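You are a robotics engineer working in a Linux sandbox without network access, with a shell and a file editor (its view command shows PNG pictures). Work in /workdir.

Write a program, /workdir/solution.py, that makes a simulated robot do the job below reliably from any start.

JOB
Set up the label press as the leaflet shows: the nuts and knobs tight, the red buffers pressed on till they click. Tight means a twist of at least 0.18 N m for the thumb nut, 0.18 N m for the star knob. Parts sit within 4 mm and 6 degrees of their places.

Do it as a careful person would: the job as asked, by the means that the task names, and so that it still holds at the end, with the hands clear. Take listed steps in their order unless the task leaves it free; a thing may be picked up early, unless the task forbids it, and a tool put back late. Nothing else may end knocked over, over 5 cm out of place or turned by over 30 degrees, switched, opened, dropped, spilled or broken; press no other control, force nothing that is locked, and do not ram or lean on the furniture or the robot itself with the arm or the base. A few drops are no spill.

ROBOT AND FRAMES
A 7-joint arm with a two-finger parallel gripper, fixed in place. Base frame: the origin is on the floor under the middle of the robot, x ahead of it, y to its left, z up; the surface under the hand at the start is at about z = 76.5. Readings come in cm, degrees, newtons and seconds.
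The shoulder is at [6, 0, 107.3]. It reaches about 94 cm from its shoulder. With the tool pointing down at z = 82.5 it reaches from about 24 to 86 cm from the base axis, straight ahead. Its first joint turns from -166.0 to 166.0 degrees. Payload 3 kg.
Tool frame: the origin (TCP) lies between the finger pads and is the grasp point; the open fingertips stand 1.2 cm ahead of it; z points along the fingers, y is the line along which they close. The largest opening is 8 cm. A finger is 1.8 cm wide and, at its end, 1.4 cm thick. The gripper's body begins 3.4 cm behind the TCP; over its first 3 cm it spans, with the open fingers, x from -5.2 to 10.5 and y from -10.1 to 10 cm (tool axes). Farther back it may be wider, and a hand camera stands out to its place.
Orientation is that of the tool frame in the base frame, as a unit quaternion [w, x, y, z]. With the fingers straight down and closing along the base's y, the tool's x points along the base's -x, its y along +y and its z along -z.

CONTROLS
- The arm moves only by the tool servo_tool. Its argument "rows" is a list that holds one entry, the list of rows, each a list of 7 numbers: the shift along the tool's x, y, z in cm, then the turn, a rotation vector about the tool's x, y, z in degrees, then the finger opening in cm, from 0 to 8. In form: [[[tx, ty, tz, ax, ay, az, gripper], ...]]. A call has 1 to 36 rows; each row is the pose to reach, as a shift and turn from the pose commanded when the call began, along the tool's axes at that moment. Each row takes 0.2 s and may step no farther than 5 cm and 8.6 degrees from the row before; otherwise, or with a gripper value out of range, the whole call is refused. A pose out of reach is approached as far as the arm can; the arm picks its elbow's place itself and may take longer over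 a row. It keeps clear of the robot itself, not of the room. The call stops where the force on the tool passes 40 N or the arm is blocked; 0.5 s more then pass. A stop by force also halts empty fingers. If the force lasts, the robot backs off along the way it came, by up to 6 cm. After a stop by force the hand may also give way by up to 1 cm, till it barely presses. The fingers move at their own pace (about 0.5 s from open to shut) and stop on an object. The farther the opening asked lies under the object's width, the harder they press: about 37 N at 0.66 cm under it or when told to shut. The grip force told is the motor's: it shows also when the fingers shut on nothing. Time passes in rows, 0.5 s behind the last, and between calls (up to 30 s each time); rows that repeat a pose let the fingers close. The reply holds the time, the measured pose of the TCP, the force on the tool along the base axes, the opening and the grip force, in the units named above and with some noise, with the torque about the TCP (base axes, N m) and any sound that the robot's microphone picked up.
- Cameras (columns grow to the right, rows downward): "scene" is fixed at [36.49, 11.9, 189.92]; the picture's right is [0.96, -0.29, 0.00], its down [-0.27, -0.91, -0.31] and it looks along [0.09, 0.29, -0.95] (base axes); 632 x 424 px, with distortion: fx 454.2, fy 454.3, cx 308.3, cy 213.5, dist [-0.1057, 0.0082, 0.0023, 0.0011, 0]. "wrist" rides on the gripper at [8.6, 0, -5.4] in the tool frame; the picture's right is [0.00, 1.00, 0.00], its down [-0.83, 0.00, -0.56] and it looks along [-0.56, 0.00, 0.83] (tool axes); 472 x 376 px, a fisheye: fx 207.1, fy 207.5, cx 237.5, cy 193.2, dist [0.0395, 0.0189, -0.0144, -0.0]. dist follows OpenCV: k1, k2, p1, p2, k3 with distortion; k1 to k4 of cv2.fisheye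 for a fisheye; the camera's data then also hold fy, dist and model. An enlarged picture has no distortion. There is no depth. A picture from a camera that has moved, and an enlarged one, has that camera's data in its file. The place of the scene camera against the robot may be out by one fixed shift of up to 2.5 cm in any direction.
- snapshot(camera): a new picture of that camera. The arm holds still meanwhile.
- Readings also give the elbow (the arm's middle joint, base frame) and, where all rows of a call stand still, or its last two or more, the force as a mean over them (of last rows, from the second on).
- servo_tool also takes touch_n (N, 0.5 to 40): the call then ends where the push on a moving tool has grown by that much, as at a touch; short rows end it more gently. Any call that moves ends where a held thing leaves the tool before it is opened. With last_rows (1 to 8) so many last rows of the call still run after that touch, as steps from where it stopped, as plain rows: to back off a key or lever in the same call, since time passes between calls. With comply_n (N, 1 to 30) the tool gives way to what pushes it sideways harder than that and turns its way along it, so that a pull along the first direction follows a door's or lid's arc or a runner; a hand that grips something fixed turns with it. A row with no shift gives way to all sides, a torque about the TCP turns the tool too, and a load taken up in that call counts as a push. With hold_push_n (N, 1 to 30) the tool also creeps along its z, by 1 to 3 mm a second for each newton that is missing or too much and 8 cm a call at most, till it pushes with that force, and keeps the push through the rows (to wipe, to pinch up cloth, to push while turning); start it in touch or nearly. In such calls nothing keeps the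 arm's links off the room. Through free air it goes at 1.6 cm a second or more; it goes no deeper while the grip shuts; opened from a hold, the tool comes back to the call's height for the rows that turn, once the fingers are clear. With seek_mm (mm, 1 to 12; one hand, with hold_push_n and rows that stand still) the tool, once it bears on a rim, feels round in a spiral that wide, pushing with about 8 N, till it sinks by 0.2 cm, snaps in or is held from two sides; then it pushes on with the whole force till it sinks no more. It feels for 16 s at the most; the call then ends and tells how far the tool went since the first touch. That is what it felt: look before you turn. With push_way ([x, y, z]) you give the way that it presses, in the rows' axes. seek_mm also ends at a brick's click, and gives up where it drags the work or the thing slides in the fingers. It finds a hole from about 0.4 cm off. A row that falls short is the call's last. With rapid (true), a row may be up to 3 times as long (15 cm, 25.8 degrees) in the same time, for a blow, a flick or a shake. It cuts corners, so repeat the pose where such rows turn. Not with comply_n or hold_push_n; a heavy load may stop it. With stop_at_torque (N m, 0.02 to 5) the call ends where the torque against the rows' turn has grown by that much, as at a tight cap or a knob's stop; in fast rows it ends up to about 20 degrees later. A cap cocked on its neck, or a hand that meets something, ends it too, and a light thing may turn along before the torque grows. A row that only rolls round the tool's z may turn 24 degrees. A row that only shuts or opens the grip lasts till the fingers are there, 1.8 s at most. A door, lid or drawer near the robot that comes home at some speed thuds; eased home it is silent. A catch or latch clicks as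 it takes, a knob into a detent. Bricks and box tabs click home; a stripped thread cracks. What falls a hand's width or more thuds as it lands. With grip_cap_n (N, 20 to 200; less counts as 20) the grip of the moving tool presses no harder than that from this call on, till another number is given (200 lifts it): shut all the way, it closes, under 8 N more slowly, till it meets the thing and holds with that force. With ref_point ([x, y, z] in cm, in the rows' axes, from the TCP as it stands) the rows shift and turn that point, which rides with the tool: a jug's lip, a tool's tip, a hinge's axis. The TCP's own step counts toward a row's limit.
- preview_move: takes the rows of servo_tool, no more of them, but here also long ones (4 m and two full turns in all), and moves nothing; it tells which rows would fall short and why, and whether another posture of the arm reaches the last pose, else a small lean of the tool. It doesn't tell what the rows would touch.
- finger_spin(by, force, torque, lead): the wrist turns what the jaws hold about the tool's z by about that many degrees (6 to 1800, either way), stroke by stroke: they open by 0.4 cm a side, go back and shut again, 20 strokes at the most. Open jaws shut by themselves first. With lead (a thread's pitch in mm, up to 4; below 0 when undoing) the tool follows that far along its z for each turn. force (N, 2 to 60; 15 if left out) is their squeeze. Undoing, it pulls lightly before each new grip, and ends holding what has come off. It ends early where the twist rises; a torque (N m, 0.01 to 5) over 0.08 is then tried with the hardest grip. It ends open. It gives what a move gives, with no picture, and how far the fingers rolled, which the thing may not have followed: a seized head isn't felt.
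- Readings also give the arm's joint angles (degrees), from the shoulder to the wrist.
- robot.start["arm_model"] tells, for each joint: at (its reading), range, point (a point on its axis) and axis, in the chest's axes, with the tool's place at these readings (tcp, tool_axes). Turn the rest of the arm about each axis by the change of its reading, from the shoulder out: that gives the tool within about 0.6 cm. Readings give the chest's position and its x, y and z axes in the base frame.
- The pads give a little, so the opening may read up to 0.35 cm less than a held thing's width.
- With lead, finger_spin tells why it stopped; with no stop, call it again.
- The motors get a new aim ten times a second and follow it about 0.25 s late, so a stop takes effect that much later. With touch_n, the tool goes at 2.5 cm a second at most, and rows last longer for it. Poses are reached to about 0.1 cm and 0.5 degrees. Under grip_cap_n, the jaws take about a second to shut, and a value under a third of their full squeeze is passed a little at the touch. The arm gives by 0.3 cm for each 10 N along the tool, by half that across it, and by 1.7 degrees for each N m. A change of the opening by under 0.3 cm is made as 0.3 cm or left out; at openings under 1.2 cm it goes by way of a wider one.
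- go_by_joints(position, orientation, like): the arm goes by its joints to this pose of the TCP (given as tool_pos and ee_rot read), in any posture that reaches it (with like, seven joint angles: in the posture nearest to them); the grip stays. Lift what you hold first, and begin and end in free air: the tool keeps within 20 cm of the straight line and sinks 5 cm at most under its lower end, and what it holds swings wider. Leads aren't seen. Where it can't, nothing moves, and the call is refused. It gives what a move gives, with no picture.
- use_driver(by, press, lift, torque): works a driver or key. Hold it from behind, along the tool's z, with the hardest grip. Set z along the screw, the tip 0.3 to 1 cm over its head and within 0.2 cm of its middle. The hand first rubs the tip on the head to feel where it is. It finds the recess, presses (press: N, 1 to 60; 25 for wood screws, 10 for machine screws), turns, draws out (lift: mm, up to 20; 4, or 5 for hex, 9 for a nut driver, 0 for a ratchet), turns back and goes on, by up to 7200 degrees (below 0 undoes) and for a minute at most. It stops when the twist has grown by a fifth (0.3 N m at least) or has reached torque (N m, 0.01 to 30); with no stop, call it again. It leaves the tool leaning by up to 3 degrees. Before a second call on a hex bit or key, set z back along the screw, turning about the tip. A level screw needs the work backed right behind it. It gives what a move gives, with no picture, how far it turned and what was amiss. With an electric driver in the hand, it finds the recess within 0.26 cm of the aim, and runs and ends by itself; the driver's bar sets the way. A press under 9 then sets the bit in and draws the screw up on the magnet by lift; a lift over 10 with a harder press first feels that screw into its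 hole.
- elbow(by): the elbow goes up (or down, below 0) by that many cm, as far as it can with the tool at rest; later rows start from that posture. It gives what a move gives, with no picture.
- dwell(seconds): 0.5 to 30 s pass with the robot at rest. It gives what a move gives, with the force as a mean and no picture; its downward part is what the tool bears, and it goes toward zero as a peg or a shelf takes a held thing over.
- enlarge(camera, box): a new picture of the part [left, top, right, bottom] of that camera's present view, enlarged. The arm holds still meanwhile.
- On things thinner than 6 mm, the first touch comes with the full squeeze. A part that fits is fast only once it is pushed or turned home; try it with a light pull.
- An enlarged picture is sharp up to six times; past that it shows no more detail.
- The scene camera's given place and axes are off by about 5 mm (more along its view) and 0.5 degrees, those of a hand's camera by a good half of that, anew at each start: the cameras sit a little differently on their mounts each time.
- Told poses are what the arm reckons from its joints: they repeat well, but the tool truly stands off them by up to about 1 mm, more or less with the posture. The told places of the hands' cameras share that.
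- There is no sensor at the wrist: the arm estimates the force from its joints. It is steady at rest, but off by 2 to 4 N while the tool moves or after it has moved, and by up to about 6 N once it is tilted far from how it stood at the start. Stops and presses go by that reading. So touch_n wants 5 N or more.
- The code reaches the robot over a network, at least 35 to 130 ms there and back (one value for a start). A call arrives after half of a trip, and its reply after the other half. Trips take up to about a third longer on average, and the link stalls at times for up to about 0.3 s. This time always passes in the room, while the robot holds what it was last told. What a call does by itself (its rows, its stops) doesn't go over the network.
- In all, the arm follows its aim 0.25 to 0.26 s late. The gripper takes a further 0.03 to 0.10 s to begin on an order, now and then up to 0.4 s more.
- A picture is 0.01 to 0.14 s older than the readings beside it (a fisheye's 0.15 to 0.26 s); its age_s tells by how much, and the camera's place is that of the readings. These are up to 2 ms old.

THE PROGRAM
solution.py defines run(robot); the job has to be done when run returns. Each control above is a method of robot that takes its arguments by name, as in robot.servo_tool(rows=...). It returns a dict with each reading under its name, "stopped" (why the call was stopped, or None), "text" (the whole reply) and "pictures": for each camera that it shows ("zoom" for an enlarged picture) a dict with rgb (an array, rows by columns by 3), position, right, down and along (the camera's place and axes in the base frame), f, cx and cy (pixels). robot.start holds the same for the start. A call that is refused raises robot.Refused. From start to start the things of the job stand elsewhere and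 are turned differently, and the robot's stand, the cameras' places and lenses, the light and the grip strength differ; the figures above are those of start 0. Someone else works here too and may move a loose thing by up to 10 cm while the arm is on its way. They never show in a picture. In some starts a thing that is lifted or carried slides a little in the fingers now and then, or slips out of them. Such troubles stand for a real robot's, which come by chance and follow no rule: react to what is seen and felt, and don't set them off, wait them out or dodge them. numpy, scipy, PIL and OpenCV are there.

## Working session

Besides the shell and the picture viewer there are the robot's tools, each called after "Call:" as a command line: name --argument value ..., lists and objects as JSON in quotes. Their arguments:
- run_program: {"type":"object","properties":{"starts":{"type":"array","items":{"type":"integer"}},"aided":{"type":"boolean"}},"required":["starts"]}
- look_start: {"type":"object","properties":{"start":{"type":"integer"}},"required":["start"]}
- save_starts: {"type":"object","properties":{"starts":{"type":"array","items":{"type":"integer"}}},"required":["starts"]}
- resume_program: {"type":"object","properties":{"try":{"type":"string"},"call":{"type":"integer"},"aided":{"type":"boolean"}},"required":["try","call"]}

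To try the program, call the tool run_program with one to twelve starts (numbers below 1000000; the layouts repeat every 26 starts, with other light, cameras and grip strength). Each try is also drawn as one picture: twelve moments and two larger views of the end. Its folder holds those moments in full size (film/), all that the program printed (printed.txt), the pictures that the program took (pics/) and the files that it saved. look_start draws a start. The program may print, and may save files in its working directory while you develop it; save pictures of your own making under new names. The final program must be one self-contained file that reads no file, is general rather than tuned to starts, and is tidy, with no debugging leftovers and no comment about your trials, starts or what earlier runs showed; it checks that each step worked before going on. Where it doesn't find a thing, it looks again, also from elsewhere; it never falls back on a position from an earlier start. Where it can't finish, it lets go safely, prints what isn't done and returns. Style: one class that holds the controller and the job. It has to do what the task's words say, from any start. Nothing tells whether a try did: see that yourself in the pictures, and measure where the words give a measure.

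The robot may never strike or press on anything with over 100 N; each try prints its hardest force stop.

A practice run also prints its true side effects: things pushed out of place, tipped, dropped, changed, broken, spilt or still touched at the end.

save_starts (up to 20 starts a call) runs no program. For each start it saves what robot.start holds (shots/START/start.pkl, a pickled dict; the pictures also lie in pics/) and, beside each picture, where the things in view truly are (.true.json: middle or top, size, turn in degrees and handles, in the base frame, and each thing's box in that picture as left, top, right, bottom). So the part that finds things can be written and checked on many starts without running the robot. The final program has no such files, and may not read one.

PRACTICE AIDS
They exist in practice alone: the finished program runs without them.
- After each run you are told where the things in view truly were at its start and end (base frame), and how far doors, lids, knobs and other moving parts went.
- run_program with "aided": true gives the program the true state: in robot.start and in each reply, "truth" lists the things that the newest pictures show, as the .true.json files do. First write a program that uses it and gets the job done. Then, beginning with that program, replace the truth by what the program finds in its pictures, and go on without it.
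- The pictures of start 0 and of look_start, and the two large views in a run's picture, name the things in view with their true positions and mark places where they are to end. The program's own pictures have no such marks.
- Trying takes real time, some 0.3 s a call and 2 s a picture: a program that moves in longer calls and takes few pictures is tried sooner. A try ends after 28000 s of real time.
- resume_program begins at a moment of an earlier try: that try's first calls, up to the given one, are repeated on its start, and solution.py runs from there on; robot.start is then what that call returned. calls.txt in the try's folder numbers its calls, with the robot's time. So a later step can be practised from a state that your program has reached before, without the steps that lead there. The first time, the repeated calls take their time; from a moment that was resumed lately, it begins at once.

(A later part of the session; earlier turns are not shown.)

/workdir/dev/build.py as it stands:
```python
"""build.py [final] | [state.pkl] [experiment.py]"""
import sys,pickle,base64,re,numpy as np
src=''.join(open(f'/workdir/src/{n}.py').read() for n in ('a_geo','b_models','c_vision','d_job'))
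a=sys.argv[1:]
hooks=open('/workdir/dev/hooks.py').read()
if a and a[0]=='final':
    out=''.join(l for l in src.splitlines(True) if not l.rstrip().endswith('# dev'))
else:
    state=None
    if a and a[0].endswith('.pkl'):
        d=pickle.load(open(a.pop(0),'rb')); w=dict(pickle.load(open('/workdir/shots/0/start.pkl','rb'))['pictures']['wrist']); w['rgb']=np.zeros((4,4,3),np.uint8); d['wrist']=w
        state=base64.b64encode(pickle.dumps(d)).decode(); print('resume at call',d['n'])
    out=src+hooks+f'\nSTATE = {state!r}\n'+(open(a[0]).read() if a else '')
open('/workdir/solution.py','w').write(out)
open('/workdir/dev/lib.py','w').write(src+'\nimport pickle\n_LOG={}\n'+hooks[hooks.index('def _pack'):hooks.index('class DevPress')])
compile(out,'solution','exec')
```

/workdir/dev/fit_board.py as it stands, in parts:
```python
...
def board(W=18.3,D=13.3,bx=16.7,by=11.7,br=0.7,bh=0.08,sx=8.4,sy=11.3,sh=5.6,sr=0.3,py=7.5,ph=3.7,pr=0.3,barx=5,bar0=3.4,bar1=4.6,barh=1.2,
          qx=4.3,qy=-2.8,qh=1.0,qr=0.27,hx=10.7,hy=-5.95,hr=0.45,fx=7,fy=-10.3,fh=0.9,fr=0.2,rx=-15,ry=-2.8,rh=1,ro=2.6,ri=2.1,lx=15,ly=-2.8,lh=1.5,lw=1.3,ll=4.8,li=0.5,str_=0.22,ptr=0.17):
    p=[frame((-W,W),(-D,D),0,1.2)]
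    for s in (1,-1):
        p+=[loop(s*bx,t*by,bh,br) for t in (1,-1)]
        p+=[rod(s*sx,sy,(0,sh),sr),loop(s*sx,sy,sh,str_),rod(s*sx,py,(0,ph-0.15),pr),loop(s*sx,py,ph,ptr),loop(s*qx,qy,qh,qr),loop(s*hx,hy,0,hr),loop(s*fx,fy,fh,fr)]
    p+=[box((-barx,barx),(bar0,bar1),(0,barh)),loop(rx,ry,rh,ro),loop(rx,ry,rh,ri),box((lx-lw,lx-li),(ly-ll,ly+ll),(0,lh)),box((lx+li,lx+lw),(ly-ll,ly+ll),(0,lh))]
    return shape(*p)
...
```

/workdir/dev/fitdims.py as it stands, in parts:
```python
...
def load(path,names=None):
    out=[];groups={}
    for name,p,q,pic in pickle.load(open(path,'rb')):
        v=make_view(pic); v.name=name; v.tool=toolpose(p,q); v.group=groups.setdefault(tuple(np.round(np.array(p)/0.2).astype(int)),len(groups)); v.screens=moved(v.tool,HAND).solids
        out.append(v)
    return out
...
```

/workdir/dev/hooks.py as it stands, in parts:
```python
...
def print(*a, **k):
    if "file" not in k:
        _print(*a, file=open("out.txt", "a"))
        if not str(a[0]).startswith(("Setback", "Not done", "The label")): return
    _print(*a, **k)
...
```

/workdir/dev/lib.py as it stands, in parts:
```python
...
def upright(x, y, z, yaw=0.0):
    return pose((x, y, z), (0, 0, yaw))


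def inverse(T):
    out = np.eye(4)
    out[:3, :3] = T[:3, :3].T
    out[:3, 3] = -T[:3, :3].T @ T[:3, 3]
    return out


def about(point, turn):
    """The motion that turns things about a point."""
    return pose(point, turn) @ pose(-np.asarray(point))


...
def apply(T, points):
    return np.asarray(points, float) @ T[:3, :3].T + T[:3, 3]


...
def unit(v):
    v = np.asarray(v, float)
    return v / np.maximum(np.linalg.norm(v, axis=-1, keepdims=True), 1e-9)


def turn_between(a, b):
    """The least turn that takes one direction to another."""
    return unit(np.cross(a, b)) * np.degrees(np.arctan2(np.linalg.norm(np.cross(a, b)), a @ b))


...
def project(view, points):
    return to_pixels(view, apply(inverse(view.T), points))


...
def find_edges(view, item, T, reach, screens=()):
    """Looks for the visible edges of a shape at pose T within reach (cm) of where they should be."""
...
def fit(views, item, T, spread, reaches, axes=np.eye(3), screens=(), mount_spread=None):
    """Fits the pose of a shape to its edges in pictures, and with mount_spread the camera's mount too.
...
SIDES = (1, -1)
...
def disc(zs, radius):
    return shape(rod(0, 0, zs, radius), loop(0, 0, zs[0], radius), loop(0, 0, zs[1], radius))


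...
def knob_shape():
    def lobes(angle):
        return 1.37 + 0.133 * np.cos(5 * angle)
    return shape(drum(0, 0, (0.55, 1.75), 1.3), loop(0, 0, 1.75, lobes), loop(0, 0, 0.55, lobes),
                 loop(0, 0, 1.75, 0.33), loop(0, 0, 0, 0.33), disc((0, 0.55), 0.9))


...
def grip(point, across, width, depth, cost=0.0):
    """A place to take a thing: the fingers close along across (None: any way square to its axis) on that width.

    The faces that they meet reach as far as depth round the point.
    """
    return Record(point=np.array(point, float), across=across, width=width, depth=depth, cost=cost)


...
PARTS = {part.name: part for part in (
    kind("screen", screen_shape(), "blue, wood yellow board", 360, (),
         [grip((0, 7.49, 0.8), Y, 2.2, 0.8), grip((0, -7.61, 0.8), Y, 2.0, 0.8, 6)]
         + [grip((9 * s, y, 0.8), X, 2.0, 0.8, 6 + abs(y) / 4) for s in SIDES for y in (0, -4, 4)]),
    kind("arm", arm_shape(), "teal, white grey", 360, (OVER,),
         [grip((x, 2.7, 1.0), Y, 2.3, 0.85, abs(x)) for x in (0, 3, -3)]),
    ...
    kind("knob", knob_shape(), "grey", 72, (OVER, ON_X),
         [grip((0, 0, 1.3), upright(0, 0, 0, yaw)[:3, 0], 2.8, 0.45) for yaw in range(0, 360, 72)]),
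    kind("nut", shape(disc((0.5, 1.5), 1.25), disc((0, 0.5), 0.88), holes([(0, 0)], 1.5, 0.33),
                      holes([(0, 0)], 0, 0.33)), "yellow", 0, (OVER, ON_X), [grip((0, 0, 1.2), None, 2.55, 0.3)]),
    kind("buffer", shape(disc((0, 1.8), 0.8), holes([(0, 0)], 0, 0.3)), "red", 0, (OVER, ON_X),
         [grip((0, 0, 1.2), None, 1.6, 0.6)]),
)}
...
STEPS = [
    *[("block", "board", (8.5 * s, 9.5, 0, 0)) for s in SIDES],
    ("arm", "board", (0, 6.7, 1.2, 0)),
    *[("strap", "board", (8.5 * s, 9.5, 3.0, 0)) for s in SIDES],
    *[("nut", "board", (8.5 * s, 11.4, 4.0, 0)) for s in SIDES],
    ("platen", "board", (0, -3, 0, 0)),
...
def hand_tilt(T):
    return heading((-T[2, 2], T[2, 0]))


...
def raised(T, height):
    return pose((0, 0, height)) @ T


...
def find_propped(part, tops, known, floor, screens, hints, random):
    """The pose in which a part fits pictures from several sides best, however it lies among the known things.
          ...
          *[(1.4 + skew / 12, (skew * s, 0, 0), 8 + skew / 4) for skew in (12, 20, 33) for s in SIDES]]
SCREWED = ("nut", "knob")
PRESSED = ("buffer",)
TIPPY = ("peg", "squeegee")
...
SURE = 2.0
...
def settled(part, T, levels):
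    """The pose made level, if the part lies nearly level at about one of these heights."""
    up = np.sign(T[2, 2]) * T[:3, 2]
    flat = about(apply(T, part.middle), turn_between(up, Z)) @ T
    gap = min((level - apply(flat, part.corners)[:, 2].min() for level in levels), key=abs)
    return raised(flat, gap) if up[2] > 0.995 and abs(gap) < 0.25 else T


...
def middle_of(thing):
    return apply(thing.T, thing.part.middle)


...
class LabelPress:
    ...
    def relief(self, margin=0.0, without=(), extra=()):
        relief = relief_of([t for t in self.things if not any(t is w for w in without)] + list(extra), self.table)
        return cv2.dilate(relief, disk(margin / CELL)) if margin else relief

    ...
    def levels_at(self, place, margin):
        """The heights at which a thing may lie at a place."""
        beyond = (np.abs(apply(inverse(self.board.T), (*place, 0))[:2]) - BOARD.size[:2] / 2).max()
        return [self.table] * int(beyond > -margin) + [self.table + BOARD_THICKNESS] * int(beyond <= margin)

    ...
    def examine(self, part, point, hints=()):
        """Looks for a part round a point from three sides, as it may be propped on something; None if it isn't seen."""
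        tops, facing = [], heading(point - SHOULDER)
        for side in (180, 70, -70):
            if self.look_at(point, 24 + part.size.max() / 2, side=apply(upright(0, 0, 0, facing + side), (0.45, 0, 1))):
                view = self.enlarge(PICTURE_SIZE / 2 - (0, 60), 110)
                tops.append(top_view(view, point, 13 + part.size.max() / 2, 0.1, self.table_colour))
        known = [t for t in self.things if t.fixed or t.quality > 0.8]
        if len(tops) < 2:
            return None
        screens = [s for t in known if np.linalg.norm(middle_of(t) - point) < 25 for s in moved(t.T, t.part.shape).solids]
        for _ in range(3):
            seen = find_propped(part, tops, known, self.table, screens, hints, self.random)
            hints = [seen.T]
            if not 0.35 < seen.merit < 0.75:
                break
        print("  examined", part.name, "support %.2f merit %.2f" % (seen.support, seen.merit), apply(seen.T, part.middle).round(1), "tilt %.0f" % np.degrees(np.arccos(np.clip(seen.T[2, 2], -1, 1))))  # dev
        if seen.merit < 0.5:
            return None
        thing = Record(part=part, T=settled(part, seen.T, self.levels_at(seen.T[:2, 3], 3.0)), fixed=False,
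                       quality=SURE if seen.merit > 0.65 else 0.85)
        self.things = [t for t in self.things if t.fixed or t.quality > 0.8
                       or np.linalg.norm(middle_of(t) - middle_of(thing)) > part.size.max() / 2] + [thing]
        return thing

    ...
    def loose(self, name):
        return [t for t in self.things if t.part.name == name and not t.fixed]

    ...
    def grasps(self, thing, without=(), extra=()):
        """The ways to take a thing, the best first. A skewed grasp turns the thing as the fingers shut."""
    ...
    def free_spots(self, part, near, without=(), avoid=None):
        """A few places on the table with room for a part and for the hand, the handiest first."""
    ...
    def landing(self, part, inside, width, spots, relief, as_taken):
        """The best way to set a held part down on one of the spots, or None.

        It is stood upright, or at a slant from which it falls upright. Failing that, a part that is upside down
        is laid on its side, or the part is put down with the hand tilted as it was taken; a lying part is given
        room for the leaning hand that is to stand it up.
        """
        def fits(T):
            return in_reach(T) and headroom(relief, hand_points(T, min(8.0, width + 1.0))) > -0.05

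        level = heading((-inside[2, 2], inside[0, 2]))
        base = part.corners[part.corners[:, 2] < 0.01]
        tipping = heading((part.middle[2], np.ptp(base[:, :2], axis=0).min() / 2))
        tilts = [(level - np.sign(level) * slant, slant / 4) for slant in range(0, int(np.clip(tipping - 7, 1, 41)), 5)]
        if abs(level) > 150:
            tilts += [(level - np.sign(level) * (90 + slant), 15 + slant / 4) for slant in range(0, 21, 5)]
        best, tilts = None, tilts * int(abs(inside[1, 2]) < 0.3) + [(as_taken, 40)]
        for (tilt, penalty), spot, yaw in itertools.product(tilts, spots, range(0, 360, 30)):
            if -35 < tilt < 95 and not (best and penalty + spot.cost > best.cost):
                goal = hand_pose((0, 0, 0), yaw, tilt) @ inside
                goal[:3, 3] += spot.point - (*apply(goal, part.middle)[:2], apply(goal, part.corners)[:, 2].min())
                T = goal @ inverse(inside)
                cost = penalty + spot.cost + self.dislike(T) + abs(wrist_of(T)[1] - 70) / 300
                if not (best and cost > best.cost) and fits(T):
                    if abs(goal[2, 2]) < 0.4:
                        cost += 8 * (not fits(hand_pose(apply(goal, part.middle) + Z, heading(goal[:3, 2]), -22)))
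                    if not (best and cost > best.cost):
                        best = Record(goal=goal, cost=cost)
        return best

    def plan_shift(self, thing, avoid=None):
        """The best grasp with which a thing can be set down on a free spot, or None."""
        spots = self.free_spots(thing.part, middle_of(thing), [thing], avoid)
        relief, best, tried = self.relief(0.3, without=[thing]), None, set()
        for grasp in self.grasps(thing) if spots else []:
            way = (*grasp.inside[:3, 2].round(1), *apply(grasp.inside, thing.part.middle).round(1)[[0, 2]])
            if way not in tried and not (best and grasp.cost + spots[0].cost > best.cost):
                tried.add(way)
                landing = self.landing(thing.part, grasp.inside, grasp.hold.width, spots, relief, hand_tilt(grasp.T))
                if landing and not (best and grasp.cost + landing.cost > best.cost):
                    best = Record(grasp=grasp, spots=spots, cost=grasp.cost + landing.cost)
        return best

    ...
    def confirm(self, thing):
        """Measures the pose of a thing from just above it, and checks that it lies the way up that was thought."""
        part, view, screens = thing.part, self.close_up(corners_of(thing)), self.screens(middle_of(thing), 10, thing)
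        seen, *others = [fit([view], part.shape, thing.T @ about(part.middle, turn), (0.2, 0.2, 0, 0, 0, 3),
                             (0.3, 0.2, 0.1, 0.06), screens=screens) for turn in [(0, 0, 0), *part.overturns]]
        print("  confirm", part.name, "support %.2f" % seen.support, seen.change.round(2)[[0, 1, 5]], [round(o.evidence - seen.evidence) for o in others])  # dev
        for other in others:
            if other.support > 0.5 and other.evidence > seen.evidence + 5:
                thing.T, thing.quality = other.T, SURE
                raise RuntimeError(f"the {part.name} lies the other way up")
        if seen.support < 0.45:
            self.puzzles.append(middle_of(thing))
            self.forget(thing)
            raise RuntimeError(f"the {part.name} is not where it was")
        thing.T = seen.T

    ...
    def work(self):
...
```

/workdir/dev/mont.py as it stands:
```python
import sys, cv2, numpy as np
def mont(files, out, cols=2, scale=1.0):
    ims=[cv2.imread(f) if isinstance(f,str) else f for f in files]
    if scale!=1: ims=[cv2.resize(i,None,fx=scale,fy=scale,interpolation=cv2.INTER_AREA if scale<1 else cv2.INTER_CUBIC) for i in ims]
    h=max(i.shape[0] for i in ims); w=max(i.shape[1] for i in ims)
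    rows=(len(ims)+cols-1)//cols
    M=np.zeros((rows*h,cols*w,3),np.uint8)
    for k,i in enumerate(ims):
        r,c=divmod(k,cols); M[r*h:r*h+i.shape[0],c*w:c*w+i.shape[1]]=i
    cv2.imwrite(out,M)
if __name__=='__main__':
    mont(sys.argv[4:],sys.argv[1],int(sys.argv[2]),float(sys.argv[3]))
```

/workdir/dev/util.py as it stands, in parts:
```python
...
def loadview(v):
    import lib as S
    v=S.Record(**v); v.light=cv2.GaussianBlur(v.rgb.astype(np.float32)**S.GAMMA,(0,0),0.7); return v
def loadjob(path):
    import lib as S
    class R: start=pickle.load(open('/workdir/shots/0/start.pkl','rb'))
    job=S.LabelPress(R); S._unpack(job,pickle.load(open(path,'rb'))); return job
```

Call:
resume_program --try "021_start33" --call 849 --aided true

```text
start 33: the program ran to its end; ended at 2050 s after 97 calls; force stops 0; side effects: none; picture: runs/022_start33/film.png
truly, at the start (base frame, cm): bearing block middle [61.7, 39.2, 76.0], turned -104.0 degrees; bearing strap middle [76.7, 12.5, 75.0], turned 154.0 degrees; guide peg middle [41.7, 13.9, 77.2], turned 80.0 degrees; bearing block middle [58.4, -3.3, 76.0], turned 152.0 degrees; bearing strap middle [52.7, 0.0, 75.0], turned -64.0 degrees; guide peg middle [76.2, 36.9, 77.2], turned -86.0 degrees; hinge arm middle [7.9, 54.8, 76.4], turned -51.0 degrees; label platen middle [59.9, 17.2, 75.3], turned -53.0 degrees; label screen middle [25.1, 71.5, 75.3], turned -30.0 degrees; screen clamp middle [3.6, 47.2, 75.0], turned 130.0 degrees; label squeegee middle [77.9, 31.9, 77.2], turned -115.0 degrees; sealed ink pot middle [56.2, 7.9, 76.6], turned -15.0 degrees; thumb nut middle [51.0, 12.8, 75.2], turned -178.0 degrees; rubber buffer middle [70.4, 9.8, 75.4], turned -72.0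 degrees; thumb nut middle [67.2, 4.7, 75.2], turned -36.0 degrees; rubber buffer middle [36.2, 9.2, 75.4], turned 65.0 degrees
truly, at the end (base frame, cm): bearing block middle [35.3, 47.3, 78.0], turned -45.0 degrees; bearing strap middle [35.4, 47.4, 80.0], turned 135.0 degrees; guide peg middle [41.7, 13.9, 77.2], turned 80.0 degrees; bearing block middle [47.4, 35.3, 78.0], turned 135.0 degrees; bearing strap middle [47.4, 35.4, 80.0], turned -45.0 degrees; guide peg middle [76.2, 36.9, 77.2], turned -86.0 degrees; hinge arm middle [39.5, 39.5, 79.6], turned -45.0 degrees; label platen middle [59.9, 17.2, 75.3], turned -53.0 degrees; label screen middle [25.1, 71.5, 75.3], turned -30.0 degrees; screen clamp middle [3.6, 47.2, 75.0], turned 130.0 degrees; label squeegee middle [77.9, 31.9, 77.2], turned -115.0 degrees; sealed ink pot middle [56.2, 7.9, 76.6], turned -15.0 degrees; thumb nut middle [42.2, 50.2, 75.2], turned -25.0 degrees; rubber buffer middle [70.4, 9.8, 75.4], turned -72.0 degrees; thumb nut middle [48.7, 36.7, 81.2], turned -3.0 degrees; rubber buffer middle [36.2, 9.2, 75.4], turned 65.0 degrees
Setback: the nut can't be taken where it lies
Setback: the nut can't be taken where it lies
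Setback: the nut can't be taken where it lies
Setback: the nut can't be taken where it lies
Setback: the nut can't be taken where it lies
Setback: the nut can't be taken where it lies
Not done: nut, platen, buffer, buffer, peg, peg, screen, clamp, knob, knob, pot, squeegee
```

```bash
cd /workdir; cat runs/022_start33/out.txt | cut -c1-200; ls runs/022_start33 | head -50
```

```text
STEP 6 nut t 1735.6 call 849 cpu 2
  examined nut support 0.72 merit 0.68 [42.1 50.4 75.2] tilt 173
     truth [([42.2, 50.2, 75.2], 180), ([48.7, 36.7, 81.2], 0)]
Setback: the nut can't be taken where it lies
STEP 6 nut t 1785.4 call 865 cpu 76
  examined nut support 0.71 merit 0.64 [42.2 50.3 75.2] tilt 174
     truth [([42.2, 50.2, 75.2], 180), ([48.7, 36.7, 81.2], 0)]
Setback: the nut can't be taken where it lies
   straightened [42.7, -18.6, 3.1, 137.7, 1.3, 60.8, 45.1] None
STEP 6 nut t 1842.1 call 883 cpu 150
  examined nut support 0.71 merit 0.68 [42.1 50.4 75.2] tilt 172
     truth [([42.2, 50.2, 75.2], 180), ([48.7, 36.7, 81.2], 0)]
Setback: the nut can't be taken where it lies
STEP 6 nut t 1893.6 call 899 cpu 229
  examined nut support 0.72 merit 0.66 [42.2 50.3 75.2] tilt 173
     truth [([42.2, 50.2, 75.2], 180), ([48.7, 36.7, 81.2], 0)]
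Setback: the nut can't be taken where it lies
STEP 6 nut t 1944.4 call 915 cpu 306
  examined nut support 0.73 merit 0.70 [42.2 50.3 75.2] tilt 172
     truth [([42.2, 50.2, 75.2], 180), ([48.7, 36.7, 81.2], 0)]
Setback: the nut can't be taken where it lies
   straightened [42.5, -18.4, 3.3, 137.6, 1.3, 60.9, 45.1] None
STEP 6 nut t 2001.0 call 933 cpu 386
  examined nut support 0.71 merit 0.61 [42.2 50.3 75.2] tilt 169
     truth [([42.2, 50.2, 75.2], 180), ([48.7, 36.7, 81.2], 0)]
Setback: the nut can't be taken where it lies
Not done: nut, platen, buffer, buffer, peg, peg, screen, clamp, knob, knob, pot, squeegee
calls.txt
f852_scan.jpg
f852_scan.pkl
f861_examine.pkl
f861_examine_nut.jpg
f865_scan.jpg
f865_scan.pkl
f868_scan.jpg
f868_scan.pkl
f877_examine.pkl
f877_examine_nut.jpg
f883_scan.jpg
f883_scan.pkl
f886_scan.jpg
f886_scan.pkl
f895_examine.pkl
f895_examine_nut.jpg
f899_scan.jpg
f899_scan.pkl
f902_scan.jpg
f902_scan.pkl
f911_examine.pkl
f911_examine_nut.jpg
f915_scan.jpg
f915_scan.pkl
f918_scan.jpg
f918_scan.pkl
f927_examine.pkl
f927_examine_nut.jpg
f933_scan.jpg
f933_scan.pkl
f936_scan.jpg
f936_scan.pkl
f945_examine.pkl
f945_examine_nut.jpg
film
film.png
log.txt
out.txt
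pics
printed.txt
solution.py
state_849_step6.pkl
state_861_recover.pkl
state_865_step6.pkl
state_877_recover.pkl
state_883_step6.pkl
state_895_recover.pkl
state_899_step6.pkl
state_911_recover.pkl
```

View /workdir/runs/022_start33/f861_examine_nut.jpg

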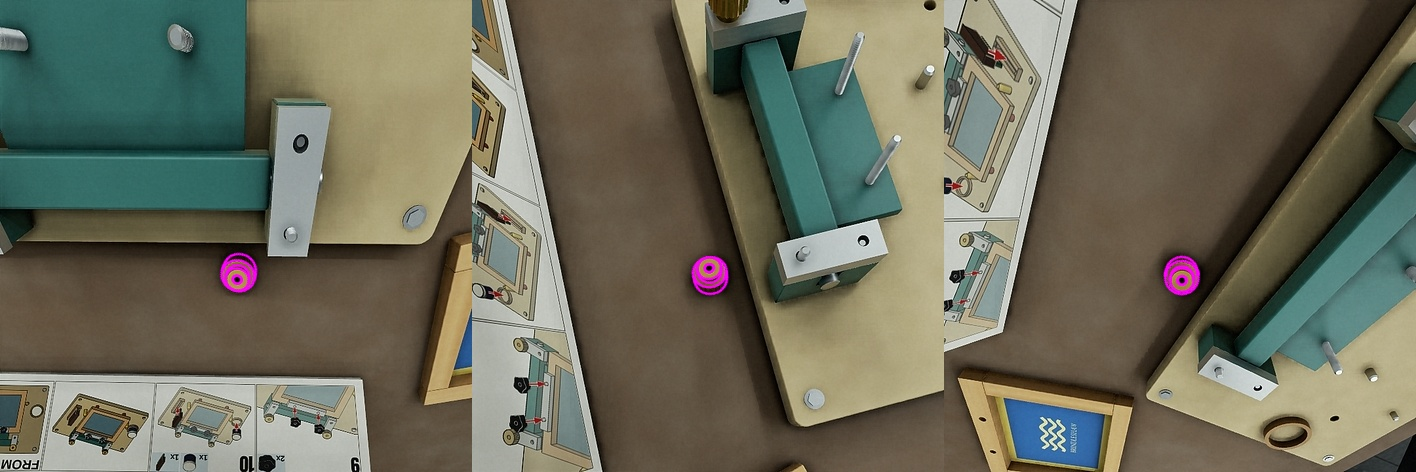

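```bash
cd /workdir && cat > /tmp/e.py <<'E'
import sys; sys.path.insert(0,'dev'); from ed import *
sub(M,'''[grip((0, 0, 1.2), None, 2.55, 0.3)]''','''[grip((0, 0, 1.0), None, 2.55, 0.5)]''')
sub(M,'''[grip((0, 0, 1.3), upright(0, 0, 0, yaw)[:3, 0], 2.8, 0.45)''','''[grip((0, 0, 1.15), upright(0, 0, 0, yaw)[:3, 0], 2.8, 0.6)''')
sub(J,'''    return raised(flat, gap) if up[2] > 0.995 and abs(gap) < 0.25 else T''','''    return raised(flat, gap) if np.hypot(*up[:2]) < max(0.1, 0.5 / part.size.max()) and abs(gap) < 0.25 else T''')
sub(J,'''        for _ in range(3):
            seen = find_propped(part, tops, known, self.table, screens, hints, self.random)
            hints = [seen.T]
            if not 0.35 < seen.merit < 0.75:
                break
''','''        seen = find_propped(part, tops, known, self.table, screens, hints, self.random)
        if 0.35 < seen.merit < 0.65:
            seen = find_propped(part, tops, known, self.table, screens, [seen.T], self.random)
''')
E
python3 /tmp/e.py && python3 dev/build.py && cat dev/t9.py; cat > dev/t13.py <<'E'
import sys,time; sys.path.insert(0,'dev')
from util import *
import lib as S
job=loadjob('runs/022_start33/state_861_recover.pkl')
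job.random=np.random.default_rng(0)
nut=job.loose('nut')[0]; print(nut.T.round(2),nut.quality)
nut.T=S.settled(nut.part,nut.T,job.levels_at(nut.T[:2,3],3))
print(nut.T.round(2))
for step in range(4):
    g=job.grasps(nut); print('grasps',len(g),[(round(x.cost,1),round(S.hand_tilt(x.T))) for x in g[:5]])
    p=job.plan_shift(nut)
    if p is None: print('no shift'); break
    l=job.landing(nut.part,p.grasp.inside,p.grasp.hold.width,p.spots,job.relief(0.3,without=[nut]),S.hand_tilt(p.grasp.T))
    print('cost',p.cost,'tilt',S.hand_tilt(p.grasp.T),'-> axis',l.goal[:3,2].round(2),'hand tilt',S.hand_tilt(l.goal@S.inverse(p.grasp.inside)))
    nut.T=l.goal
    if nut.T[2,2]>0.8: break
    if abs(nut.T[2,2])<0.5:
        ax=nut.T[:3,2]; flat=S.about(S.middle_of(nut),S.turn_between(ax,S.unit(ax*(1,1,0))))@nut.T
        nut.T=S.raised(flat,job.table-S.apply(flat,nut.part.corners)[:,2].min())
E
python3 dev/t13.py
```

```text
import sys,pickle,glob
sys.path.insert(0,'dev'); from util import *; import lib as S
import collections
for d in sorted(glob.glob('runs/01[79]_start*')):
    c=collections.Counter(); low=collections.Counter()
    for f in sorted(glob.glob(d+'/state_*_step*.pkl')):
        job=loadjob(f)
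        for t in job.things:
            if not t.fixed and t.part.grips and job.on_board(t): c[(t.part.name,round(t.quality,2),f[-14:-4])]+=1
            if not t.fixed and t.quality<=0.8: low[(t.part.name,round(t.quality,1))]+=1
    print(d[5:],dict(c))
[[ 9.800e-01  1.800e-01 -1.100e-01  4.223e+01]
 [ 1.900e-01 -9.800e-01  6.000e-02  5.032e+01]
 [-1.000e-01 -8.000e-02 -9.900e-01  7.595e+01]
 [ 0.000e+00  0.000e+00  0.000e+00  1.000e+00]] 0.6
[[ 0.98  0.19  0.   42.14]
 [ 0.19 -0.98 -0.   50.36]
 [ 0.    0.   -1.   75.91]
 [ 0.    0.    0.    1.  ]]
grasps 14 [(np.float64(2.9), 20), (np.float64(2.9), 20), (np.float64(3.4), 10), (np.float64(3.5), 25), (np.float64(3.5), 25)]
cost 45.08151871088698 tilt 9.999999999999998 -> axis [-0. -0. -1.] hand tilt 9.999999999999998
grasps 154 [(np.float64(0.7), 0), (np.float64(0.7), 0), (np.float64(0.7), 0), (np.float64(0.7), 0), (np.float64(0.7), 0)]
cost 40.76975146098128 tilt 3.7387284631111073e-32 -> axis [-0. -0. -1.] hand tilt 3.821358452805478e-15
grasps 156 [(np.float64(0.7), 0), (np.float64(0.7), 0), (np.float64(0.7), 0), (np.float64(0.7), 0), (np.float64(0.7), 0)]
cost 40.76975146098128 tilt 0.0 -> axis [-0. -0. -1.] hand tilt 3.821358452805477e-15
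grasps 156 [(np.float64(0.7), 0), (np.float64(0.7), 0), (np.float64(0.7), 0), (np.float64(0.7), 0), (np.float64(0.7), 0)]
cost 40.76975146098128 tilt 0.0 -> axis [-0. -0. -1.] hand tilt 3.821358452805477e-15
```

```bash
cd /workdir && cat > /tmp/e.py <<'E'
import sys; sys.path.insert(0,'dev'); from ed import *
sub(J,'''        if abs(level) > 150:''','''        if abs(level) > 125:''')
sub(J,'''        spots = self.free_spots(thing.part, middle_of(thing), [thing], avoid)
''','''        spots = self.free_spots(thing.part, middle_of(thing), [thing], avoid)
        if thing.T[2, 2] < -0.9:
            spots += [Record(point=apply(self.board.T, ledge), cost=10) for ledge in LEDGES]
''')
sub(J,'''SCREWED = ("nut", "knob")
''','''# Free places by the board's edges, where the hand can lean far enough to lay an overturned part on its side.
LEDGES = [(x * s, y, 0) for s in SIDES for x, y in ((16.3, 6), (13, -11.3))]
SCREWED = ("nut", "knob")
''')
E
python3 /tmp/e.py && python3 dev/build.py && cat > dev/t13.py <<'E'
import sys,time; sys.path.insert(0,'dev')
from util import *
import lib as S
for state in ('runs/022_start33/state_861_recover.pkl','runs/021_start64/state_507_step14.pkl',sorted(glob.glob('runs/021_start35/state_*step9.pkl'))[0],sorted(glob.glob('runs/021_start31/state_*step1.pkl'))[0]):
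  for name in ('nut','knob','buffer','block','pot'):
    job=loadjob(state); part=S.PARTS[name]
    spot=job.free_spots(part,job.board.T[:3,3])[0].point
    th=S.Record(part=part,T=S.upright(*spot,20)@part.rests[1].T,fixed=False,quality=1.0); job.things.append(th)
    out=[]
    for step in range(4):
        t=time.time(); p=job.plan_shift(th)
        if p is None: out.append('no shift'); break
        l=job.landing(part,p.grasp.inside,p.grasp.hold.width,p.spots,job.relief(0.3,without=[th]),S.hand_tilt(p.grasp.T))
        out.append('cost %.0f tilt %.0f->%.0f axis %.0f at %s %.0fs'%(p.cost,S.hand_tilt(p.grasp.T),S.hand_tilt(l.goal@S.inverse(p.grasp.inside)),np.degrees(np.arccos(np.clip(l.goal[2,2],-1,1))),S.apply(S.inverse(job.board.T),l.goal[:3,3]).round(0),time.time()-t))
        th.T=l.goal
        if th.T[2,2]>0.7: break
        if abs(th.T[2,2])<0.5:
            z=S.apply(th.T,part.corners)[:,2].min()
            ax=th.T[:3,2]; flat=S.about(S.middle_of(th),S.turn_between(ax,S.unit(ax*(1,1,0))))@th.T
            th.T=S.raised(flat,z-S.apply(flat,part.corners)[:,2].min())
    print(state[5:16],name,' | '.join(out))
E
python3 dev/t13.py
```

```text
022_start33 nut cost 28 tilt 45->-25 axis 110 at [-31.   0.  -0.] 2s | cost 13 tilt 50->-20 axis 20 at [-31.   0.  -2.] 9s
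022_start33 knob cost 28 tilt -25->45 axis 110 at [-32.  -1.  -0.] 3s | cost 13 tilt -25->45 axis 20 at [-31.  -0.  -2.] 11s
022_start33 buffer cost 41 tilt 0->-0 axis 180 at [-24.   0.  -0.] 5s | cost 41 tilt 0->-0 axis 180 at [-24.   0.  -0.] 5s | cost 41 tilt 0->-0 axis 180 at [-24.   0.  -0.] 4s | cost 41 tilt 0->-0 axis 180 at [-24.   0.  -0.] 4s
022_start33 block cost 26 tilt -10->80 axis 90 at [-27.  -1.   1.] 11s | cost 11 tilt 60->-25 axis 5 at [-32.   0.  -2.] 14s
022_start33 pot cost 27 tilt -25->50 axis 105 at [-27.  -1.   1.] 15s | cost 11 tilt -20->60 axis 10 at [-26.  -0.  -2.] 7s
021_start64 nut cost 28 tilt 45->-25 axis 110 at [-25.   1.  -0.] 2s | cost 13 tilt -25->40 axis 25 at [-25.  -0.  -2.] 9s
021_start64 knob cost 28 tilt 45->-25 axis 110 at [-25.   1.  -0.] 3s | cost 13 tilt -25->45 axis 20 at [-25.  -0.  -2.] 10s
021_start64 buffer cost 41 tilt 0->-0 axis 180 at [-24.  -0.  -0.] 5s | cost 41 tilt 0->-0 axis 180 at [-24.  -0.  -0.] 4s | cost 41 tilt 0->-0 axis 180 at [-24.  -0.  -0.] 4s | cost 41 tilt 0->-0 axis 180 at [-24.  -0.  -0.] 5s
021_start64 block cost 26 tilt -10->80 axis 90 at [-27.  -1.   1.] 12s | cost 11 tilt 60->-25 axis 5 at [-26.   0.  -2.] 14s
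021_start64 pot cost 27 tilt -25->50 axis 105 at [-28.  -1.   1.] 13s | cost 11 tilt -20->60 axis 10 at [-26.  -0.  -2.] 6s
021_start35 nut cost 29 tilt 45->-25 axis 110 at [-37.  -5.  -0.] 2s | cost 14 tilt -20->45 axis 25 at [-36.  -5.  -2.] 7s
021_start35 knob cost 29 tilt 45->-25 axis 110 at [-31.  -6.  -0.] 3s | cost 13 tilt -20->45 axis 25 at [-31.  -5.  -2.] 9s
021_start35 buffer cost 41 tilt 0->-0 axis 180 at [-24.  -4.  -0.] 4s | cost 41 tilt 0->-0 axis 180 at [-24.  -4.  -0.] 4s | cost 41 tilt 0->-0 axis 180 at [-24.  -4.  -0.] 4s | cost 41 tilt 0->-0 axis 180 at [-24.  -4.  -0.] 4s
021_start35 block cost 26 tilt -10->80 axis 90 at [-28.  -5.   1.] 10s | cost 11 tilt 60->-25 axis 5 at [-27.  -5.  -2.] 10s
021_start35 pot cost 27 tilt -25->50 axis 105 at [-28.  -6.   1.] 10s | cost 11 tilt -20->60 axis 10 at [-27.  -5.  -2.] 5s
021_start31 nut cost 31 tilt 45->-25 axis 110 at [41. -2. -0.] 2s | cost 14 tilt -25->40 axis 25 at [32. -4. -2.] 7s
021_start31 knob cost 31 tilt 45->-25 axis 110 at [41. -2. -0.] 3s | cost 13 tilt -25->45 axis 20 at [32. -4. -2.] 10s
021_start31 buffer cost 41 tilt 0->-0 axis 180 at [-24. -12.  -0.] 5s | cost 41 tilt 0->-0 axis 180 at [-24. -12.  -0.] 4s | cost 41 tilt 0->-0 axis 180 at [-24. -12.  -0.] 4s | cost 41 tilt 0->-0 axis 180 at [-24. -12.  -0.] 4s
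021_start31 block cost 26 tilt -20->70 axis 90 at [30. -3.  1.] 14s | cost 11 tilt 60->-25 axis 5 at [31. -4. -2.] 12s
021_start31 pot cost 27 tilt -25->50 axis 105 at [30. -3.  1.] 10s | cost 11 tilt -20->60 axis 10 at [31. -4. -2.] 4s
```

```bash
cd /workdir && cat > /tmp/e.py <<'E'
import sys; sys.path.insert(0,'dev'); from ed import *
sub(J,'''        if thing.T[2, 2] < -0.9:
            spots += [Record(point=apply(self.board.T, ledge), cost=10) for ledge in LEDGES]
''','')
sub(J,'''# Free places by the board's edges, where the hand can lean far enough to lay an overturned part on its side.
LEDGES = [(x * s, y, 0) for s in SIDES for x, y in ((16.3, 6), (13, -11.3))]
''','')
sub(M,'''[grip((0, 0, 1.2), None, 1.6, 0.6)]''','''[grip((0, 0, 1.2), None, 1.6, 0.6), grip((0, 0, 0.6), None, 1.6, 0.6, 2)]''')
sub(J,'''            tilts += [(level - np.sign(level) * (90 + slant), 15 + slant / 4) for slant in range(0, 21, 5)]''',
'''            slants = range(0, 21 if part.name in SCREWED else 36, 5)
            tilts += [(level - np.sign(level) * (90 + slant), 15 + slant / 4) for slant in slants]''')
E
python3 /tmp/e.py && python3 dev/build.py && sed -i "s/for name in ('nut','knob','buffer','block','pot')/for name in ('nut','buffer')/" dev/t13.py && python3 dev/t13.py;  python3 dev/build.py runs/021_start33/state_849_step6.pkl
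```

```text
022_start33 nut cost 28 tilt 45->-25 axis 110 at [-31.   0.  -0.] 1s | cost 13 tilt 50->-20 axis 20 at [-31.   0.  -2.] 8s
022_start33 buffer cost 29 tilt 45->-20 axis 115 at [-24.   1.  -1.] 10s | cost 13 tilt -25->45 axis 20 at [-24.  -0.  -2.] 4s
021_start64 nut cost 28 tilt 45->-25 axis 110 at [-25.   1.  -0.] 1s | cost 13 tilt -25->40 axis 25 at [-25.  -0.  -2.] 9s
021_start64 buffer cost 29 tilt 45->-20 axis 115 at [-24.   1.  -1.] 9s | cost 13 tilt -25->45 axis 20 at [-24.  -0.  -2.] 5s
021_start35 nut cost 29 tilt 45->-25 axis 110 at [-37.  -5.  -0.] 1s | cost 14 tilt -20->45 axis 25 at [-36.  -5.  -2.] 6s
021_start35 buffer cost 29 tilt 45->-20 axis 115 at [-24.  -3.  -1.] 10s | cost 14 tilt -20->45 axis 25 at [-24.  -4.  -2.] 3s
021_start31 nut cost 31 tilt 45->-25 axis 110 at [41. -2. -0.] 1s | cost 14 tilt -25->40 axis 25 at [32. -4. -2.] 6s
021_start31 buffer cost 29 tilt 45->-20 axis 115 at [-25. -13.  -1.] 11s | cost 23 tilt 35->35 axis 90 at [-25. -11.  -1.] 3s | cost 15 tilt -20->45 axis 25 at [-24. -12.  -2.] 4s
resume at call 849
```

```bash
cd /workdir && cat > dev/x8.py <<'E'
def experiment(job):
    STEPS[:] = STEPS[:job.done + 1]
    job.work()
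E
python3 dev/build.py runs/021_start33/state_849_step6.pkl dev/x8.py
```

```text
resume at call 849
```

Call:
resume_program --try "021_start33" --call 849 --aided true

```text
start 33: the program ran to its end; ended at 2100 s after 148 calls; force stops 0; side effects: none; picture: runs/023_start33/film.png
truly, at the start (base frame, cm): bearing block middle [61.7, 39.2, 76.0], turned -104.0 degrees; bearing strap middle [76.7, 12.5, 75.0], turned 154.0 degrees; guide peg middle [41.7, 13.9, 77.2], turned 80.0 degrees; bearing block middle [58.4, -3.3, 76.0], turned 152.0 degrees; bearing strap middle [52.7, 0.0, 75.0], turned -64.0 degrees; guide peg middle [76.2, 36.9, 77.2], turned -86.0 degrees; hinge arm middle [7.9, 54.8, 76.4], turned -51.0 degrees; label platen middle [59.9, 17.2, 75.3], turned -53.0 degrees; label screen middle [25.1, 71.5, 75.3], turned -30.0 degrees; screen clamp middle [3.6, 47.2, 75.0], turned 130.0 degrees; label squeegee middle [77.9, 31.9, 77.2], turned -115.0 degrees; sealed ink pot middle [56.2, 7.9, 76.6], turned -15.0 degrees; thumb nut middle [51.0, 12.8, 75.2], turned -178.0 degrees; rubber buffer middle [70.4, 9.8, 75.4], turned -72.0 degrees; thumb nut middle [67.2, 4.7, 75.2], turned -36.0 degrees; rubber buffer middle [36.2, 9.2, 75.4], turned 65.0 degrees
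truly, at the end (base frame, cm): bearing block middle [35.3, 47.3, 78.0], turned -45.0 degrees; bearing strap middle [35.4, 47.4, 80.0], turned 135.0 degrees; guide peg middle [41.7, 13.9, 77.2], turned 80.0 degrees; bearing block middle [47.4, 35.3, 78.0], turned 135.0 degrees; bearing strap middle [47.4, 35.4, 80.0], turned -45.0 degrees; guide peg middle [76.2, 36.9, 77.2], turned -86.0 degrees; hinge arm middle [39.5, 39.5, 79.6], turned -45.0 degrees; label platen middle [59.9, 17.2, 75.3], turned -53.0 degrees; label screen middle [25.1, 71.5, 75.3], turned -30.0 degrees; screen clamp middle [3.6, 47.2, 75.0], turned 130.0 degrees; label squeegee middle [77.9, 31.9, 77.2], turned -115.0 degrees; sealed ink pot middle [56.2, 7.9, 76.6], turned -15.0 degrees; thumb nut middle [36.7, 48.7, 81.2], turned 79.0 degrees; rubber buffer middle [70.4, 9.8, 75.4], turned -72.0 degrees; thumb nut middle [48.7, 36.7, 81.2], turned -3.0 degrees; rubber buffer middle [36.2, 9.2, 75.4], turned 65.0 degrees
Setback: the nut lies the other way up
Setback: the nut lies the other way up
The label press is set up.
```

```bash
cd /workdir; cat runs/023_start33/out.txt | cut -c1-200
```

```text
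STEP 6 nut t 1735.6 call 849 cpu 1
  examined nut support 0.70 merit 0.67 [42.2 50.3 75.2] tilt 176
     truth [([42.2, 50.2, 75.2], 180), ([48.7, 36.7, 81.2], 0)]
  shifting nut
  pick nut tilt 10 roll 6 w 2.55 cost 3.4
  confirm nut support 0.64 [-0.01  0.05  0.  ] [-64, -64]
   width 2.48 grip 32.8 F [-1.0, -0.5, 0.0] at [-0.16  0.    1.08]
   in hand 0.60 [-0.03  0.01  0.    0.05  0.31  0.04] | free 0.83 [-0.28  0.01  0.19] [-0.2  1.  -0. ] SLID
   lowered: gap -0.24 off [0.02 0.01] [-0.1 -0.2  0.2] F [-1.7, -1.4, 1.1] 
STEP 6 nut t 1792.5 call 876 cpu 19
  examined nut support 0.68 merit 0.65 [21.5 56.5 75.3] tilt 173
     truth [([21.5, 56.4, 75.2], 180)]
  shifting nut
  pick nut tilt 45 roll 78 w 2.55 cost 5.6
  confirm nut support 0.52 [-0.01  0.07 -0.  ] [19, 19]
Setback: the nut lies the other way up
STEP 6 nut t 1831.6 call 895 cpu 35
  pick nut tilt 0 roll 163 w 2.55 cost 0.3
  confirm nut support 0.40 [-0.03 -0.07  0.  ] [88, 88]
Setback: the nut lies the other way up
STEP 6 nut t 1846.0 call 905 cpu 39
   straightened [42.6, -18.6, 3.1, 137.6, 1.4, 61.0, 44.6] None
  shifting nut
  pick nut tilt 45 roll 78 w 2.55 cost 5.6
  confirm nut support 0.57 [ 0.01  0.06 -0.  ] [0, 0]
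   width 2.32 grip 33.4 F [-0.8, -1.2, -0.7] at [-0.96  0.    0.95]
   in hand 0.60 [-0.06  0.02  0.   -0.03 -0.15 -0.11] | free 0.87 [-0.4   0.    0.25] [ 0.2 -1.6  0.1] SLID
   lowered: gap -0.09 off [-0.03 -0.09] [-0.1 -0.   0.2] F [0.9, -0.9, 1.2] 
STEP 6 nut t 1887.3 call 925 cpu 44
   straightened [42.8, -18.6, 3.1, 137.7, 1.1, 60.8, 45.2] None
  pick nut tilt 0 roll 173 w 2.55 cost 0.3
  confirm nut support 0.90 [-0.07 -0.08  0.  ] [-160, -160]
   width 2.48 grip 32.5 F [-1.1, 0.0, 0.3] at [-0.04  0.    0.41]
   in hand 0.93 [-0.07 -0.01  0.01  0.04  0.26 -0.01] | free 0.92 [-0.19 -0.01  0.08] [-0.  -0.2 -0. ] 
   over: entry 0.60 off [0.05 0.  ]
   lowered: gap 0.59 off [-0.07 -0.08] [ 0.1  0.1 -0.3] F [-0.4, -2.1, 1.0] 
   rolled: gap 0.49 off [ 0.03 -0.03] F [-1.7, -0.4, 7.0]
   pulled: rise 0.01 F [0.4, 2.7, -4.2]
   placed support 0.93 [ 0.13 -0.02  0.47] [4.000e-01 1.000e-01 1.038e+02]
TIGHTEN 6 t 1936.5 call 952
   spin: at [-0.17 -0.01  1.63] [61.0, 27.6, -3.1, 121.8, 2.4, 30.3, 9.2] ['fingers rolled: 880.0', 'strokes: 6'] 2001.2
   spin: at [-0.12  0.1   1.62] [61.3, 27.8, -3.4, 121.3, 3.0, 30.9, 9.0] ['fingers rolled: 880.0', 'strokes: 6'] 2061.4
   firm [2.34, 2.34, 2.34, 2.34, 2.34, 2.34, 2.34, 2.34, 2.34, 2.34, 2.34, 2.34, 2.34, 2.34, 2.34, 2.34, 2.34, 2.34, 2.34, 2.34, 2.34, 2.36, 2.44] [-0.04, 0.1, 0.04, -0.03, 0.03, -0.05, 0.01, 0.06, -0
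   placed support 0.93 [ 0.15  0.09 -0.05] [0.1 0.5 0. ]
The label press is set up.
```

```bash
cd /workdir && ls runs/023_start33/*.jpg | xargs -n1 basename | tr '\n' ' '; python3 - <<'E'
import sys; sys.path.insert(0,'dev')
from util import *
import lib as S
ims=[]
for f in sorted(glob.glob('runs/023_start33/f*_pick_nut.pkl'))[:4]:
    d=pickle.load(open(f,'rb')); v=loadview(d['views'][0])
    a=np.ascontiguousarray(v.rgb[:,:,::-1]); b=a.copy()
    e=S.find_edges(v,S.PARTS['nut'].shape,d['out'].T,0.01,v.hand)
    px=S.project(v,S.apply(d['out'].T,e.points)); c=px.mean(0).astype(int)
    for p in px: cv2.circle(b,(int(p[0]*16),int(p[1]*16)),10,(255,0,255),-1,cv2.LINE_AA,4)
    crop=lambda im: cv2.resize(cv2.getRectSubPix(im,(220,220),tuple(map(float,c))),(380,380),interpolation=cv2.INTER_CUBIC)
    ims.append(np.vstack([crop(a),crop(b)]))
cv2.imwrite('/tmp/n.png',np.hstack(ims))
E
```

```text
f852_scan.jpg f861_examine_nut.jpg f864_pick_nut.jpg f870_check_hold_nut.jpg f879_scan.jpg f888_examine_nut.jpg f891_pick_nut.jpg f895_scan.jpg f898_scan.jpg f901_pick_nut.jpg f905_scan.jpg f910_scan.jpg f913_pick_nut.jpg f919_check_hold_nut.jpg f930_scan.jpg f934_pick_nut.jpg f940_check_hold_nut.jpg f952_sits_nut.jpg f996_sits_nut.jpg 
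```

View /tmp/n.png

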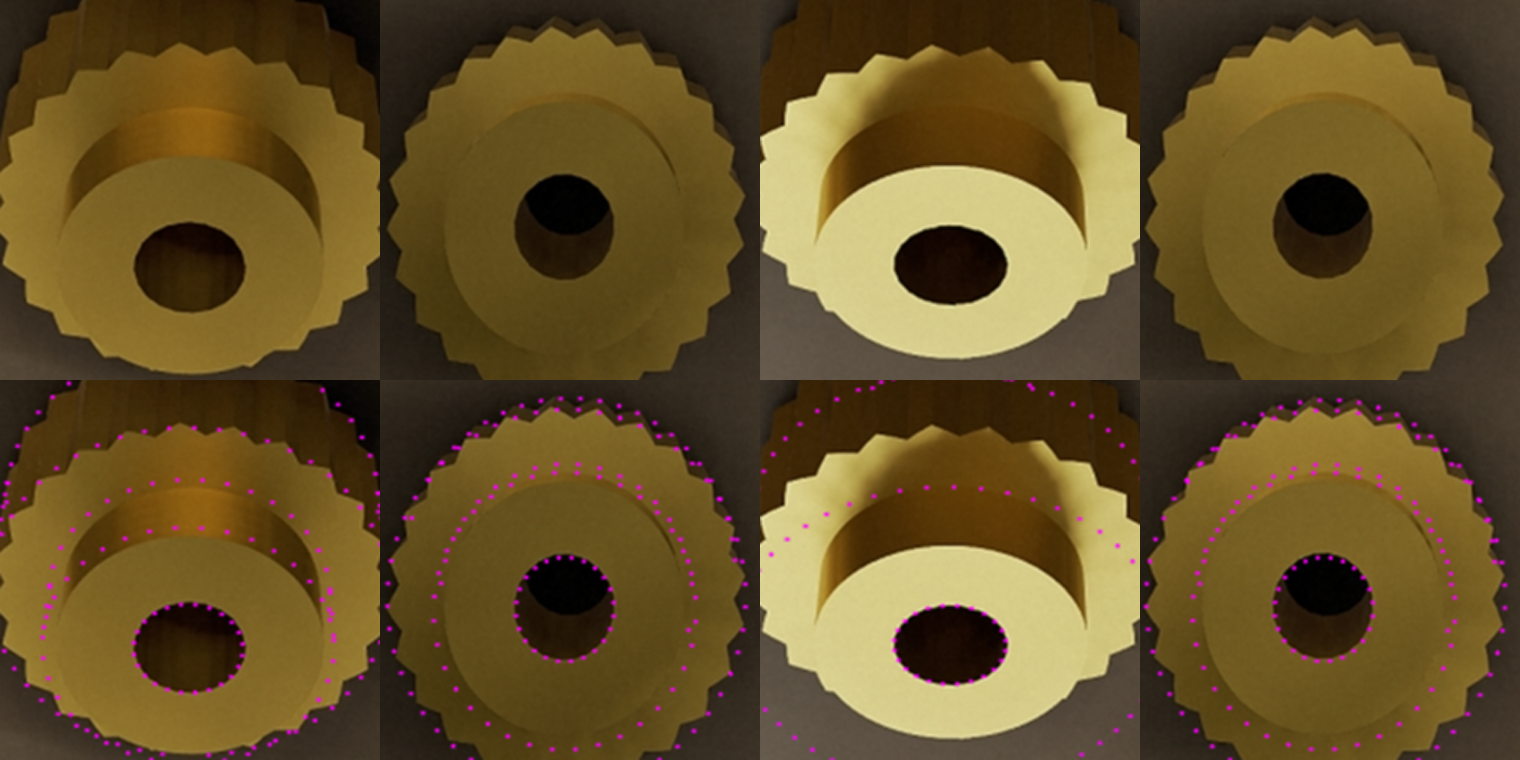

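```bash
cd /workdir && cat > dev/t14.py <<'E'
import sys; sys.path.insert(0,'dev')
from util import *
import lib as S
ims=[]
for f in sorted(glob.glob('runs/0[12]*/f*_pick_knob.pkl')+glob.glob('runs/0[12]*/f*_check_hold_knob.pkl')):
    d=pickle.load(open(f,'rb')); v=loadview(d['views'][0]); T=d['out'].T
    look=S.unit(v.T[:3,3]-T[:3,3])@T[:3,2]
    if look>0.25: continue
    print(f,round(look,2),round(d['out'].support,2))
    a=np.ascontiguousarray(v.rgb[:,:,::-1]); a=(255*(a/255.)**0.6).astype(np.uint8); b=a.copy()
    e=S.find_edges(v,S.PARTS['knob'].shape,T,0.01,v.hand)
    px=S.project(v,S.apply(T,e.points)); c=px.mean(0).astype(int)
    for p in px: cv2.circle(b,(int(p[0]*16),int(p[1]*16)),10,(255,0,255),-1,cv2.LINE_AA,4)
    crop=lambda im: cv2.resize(cv2.getRectSubPix(im,(300,300),tuple(map(float,c))),(350,350),interpolation=cv2.INTER_CUBIC)
    ims.append(np.vstack([crop(a),crop(b)]))
cv2.imwrite('/tmp/n.png',np.hstack(ims[:4]))
E
python3 dev/t14.py
```

```text
runs/021_start52/f675_pick_knob.pkl -0.14 0.43
```

View /tmp/n.png

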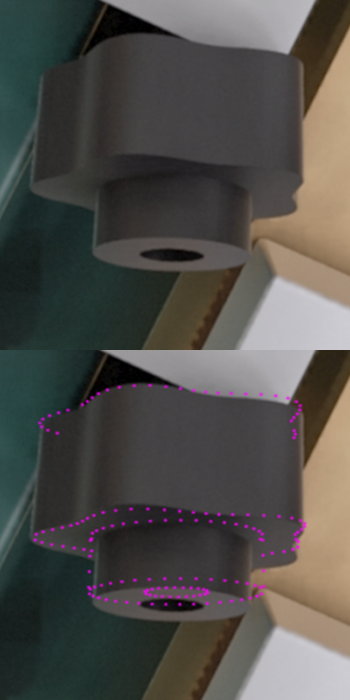

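```bash
cd /workdir && cat > /tmp/e.py <<'E'
import sys; sys.path.insert(0,'dev'); from ed import *
sub(M,'''disc((0, 0.55), 0.9))''','''disc((0, 0.55), 0.8))''')
sub(M,'''disc((0, 0.5), 0.88)''','''disc((0, 0.5), 0.8)''')
sub(J,'''        seen, *others = [fit([view], part.shape, thing.T @ about(part.middle, turn), (0.2, 0.2, 0, 0, 0, 3),
                             (0.3, 0.2, 0.1, 0.06), screens=screens) for turn in [(0, 0, 0), *part.overturns]]
''','''        turns = [(0, 0, 0)] + (part.overturns if thing.quality < SURE else [])
        seen, *others = [fit([view], part.shape, thing.T @ about(part.middle, turn), (0.2, 0.2, 0, 0, 0, 3),
                             (0.3, 0.2, 0.1, 0.06), screens=screens) for turn in turns]
''')
E
python3 /tmp/e.py && python3 dev/build.py && python3 dev/t13.py | head -2
```

```text
022_start33 nut cost 28 tilt 45->-25 axis 110 at [-31.   0.  -0.] 1s | cost 13 tilt 50->-20 axis 20 at [-31.   0.  -2.] 8s
022_start33 buffer cost 29 tilt 45->-20 axis 115 at [-24.   1.  -1.] 11s | cost 13 tilt -25->45 axis 20 at [-24.  -0.  -2.] 4s
```

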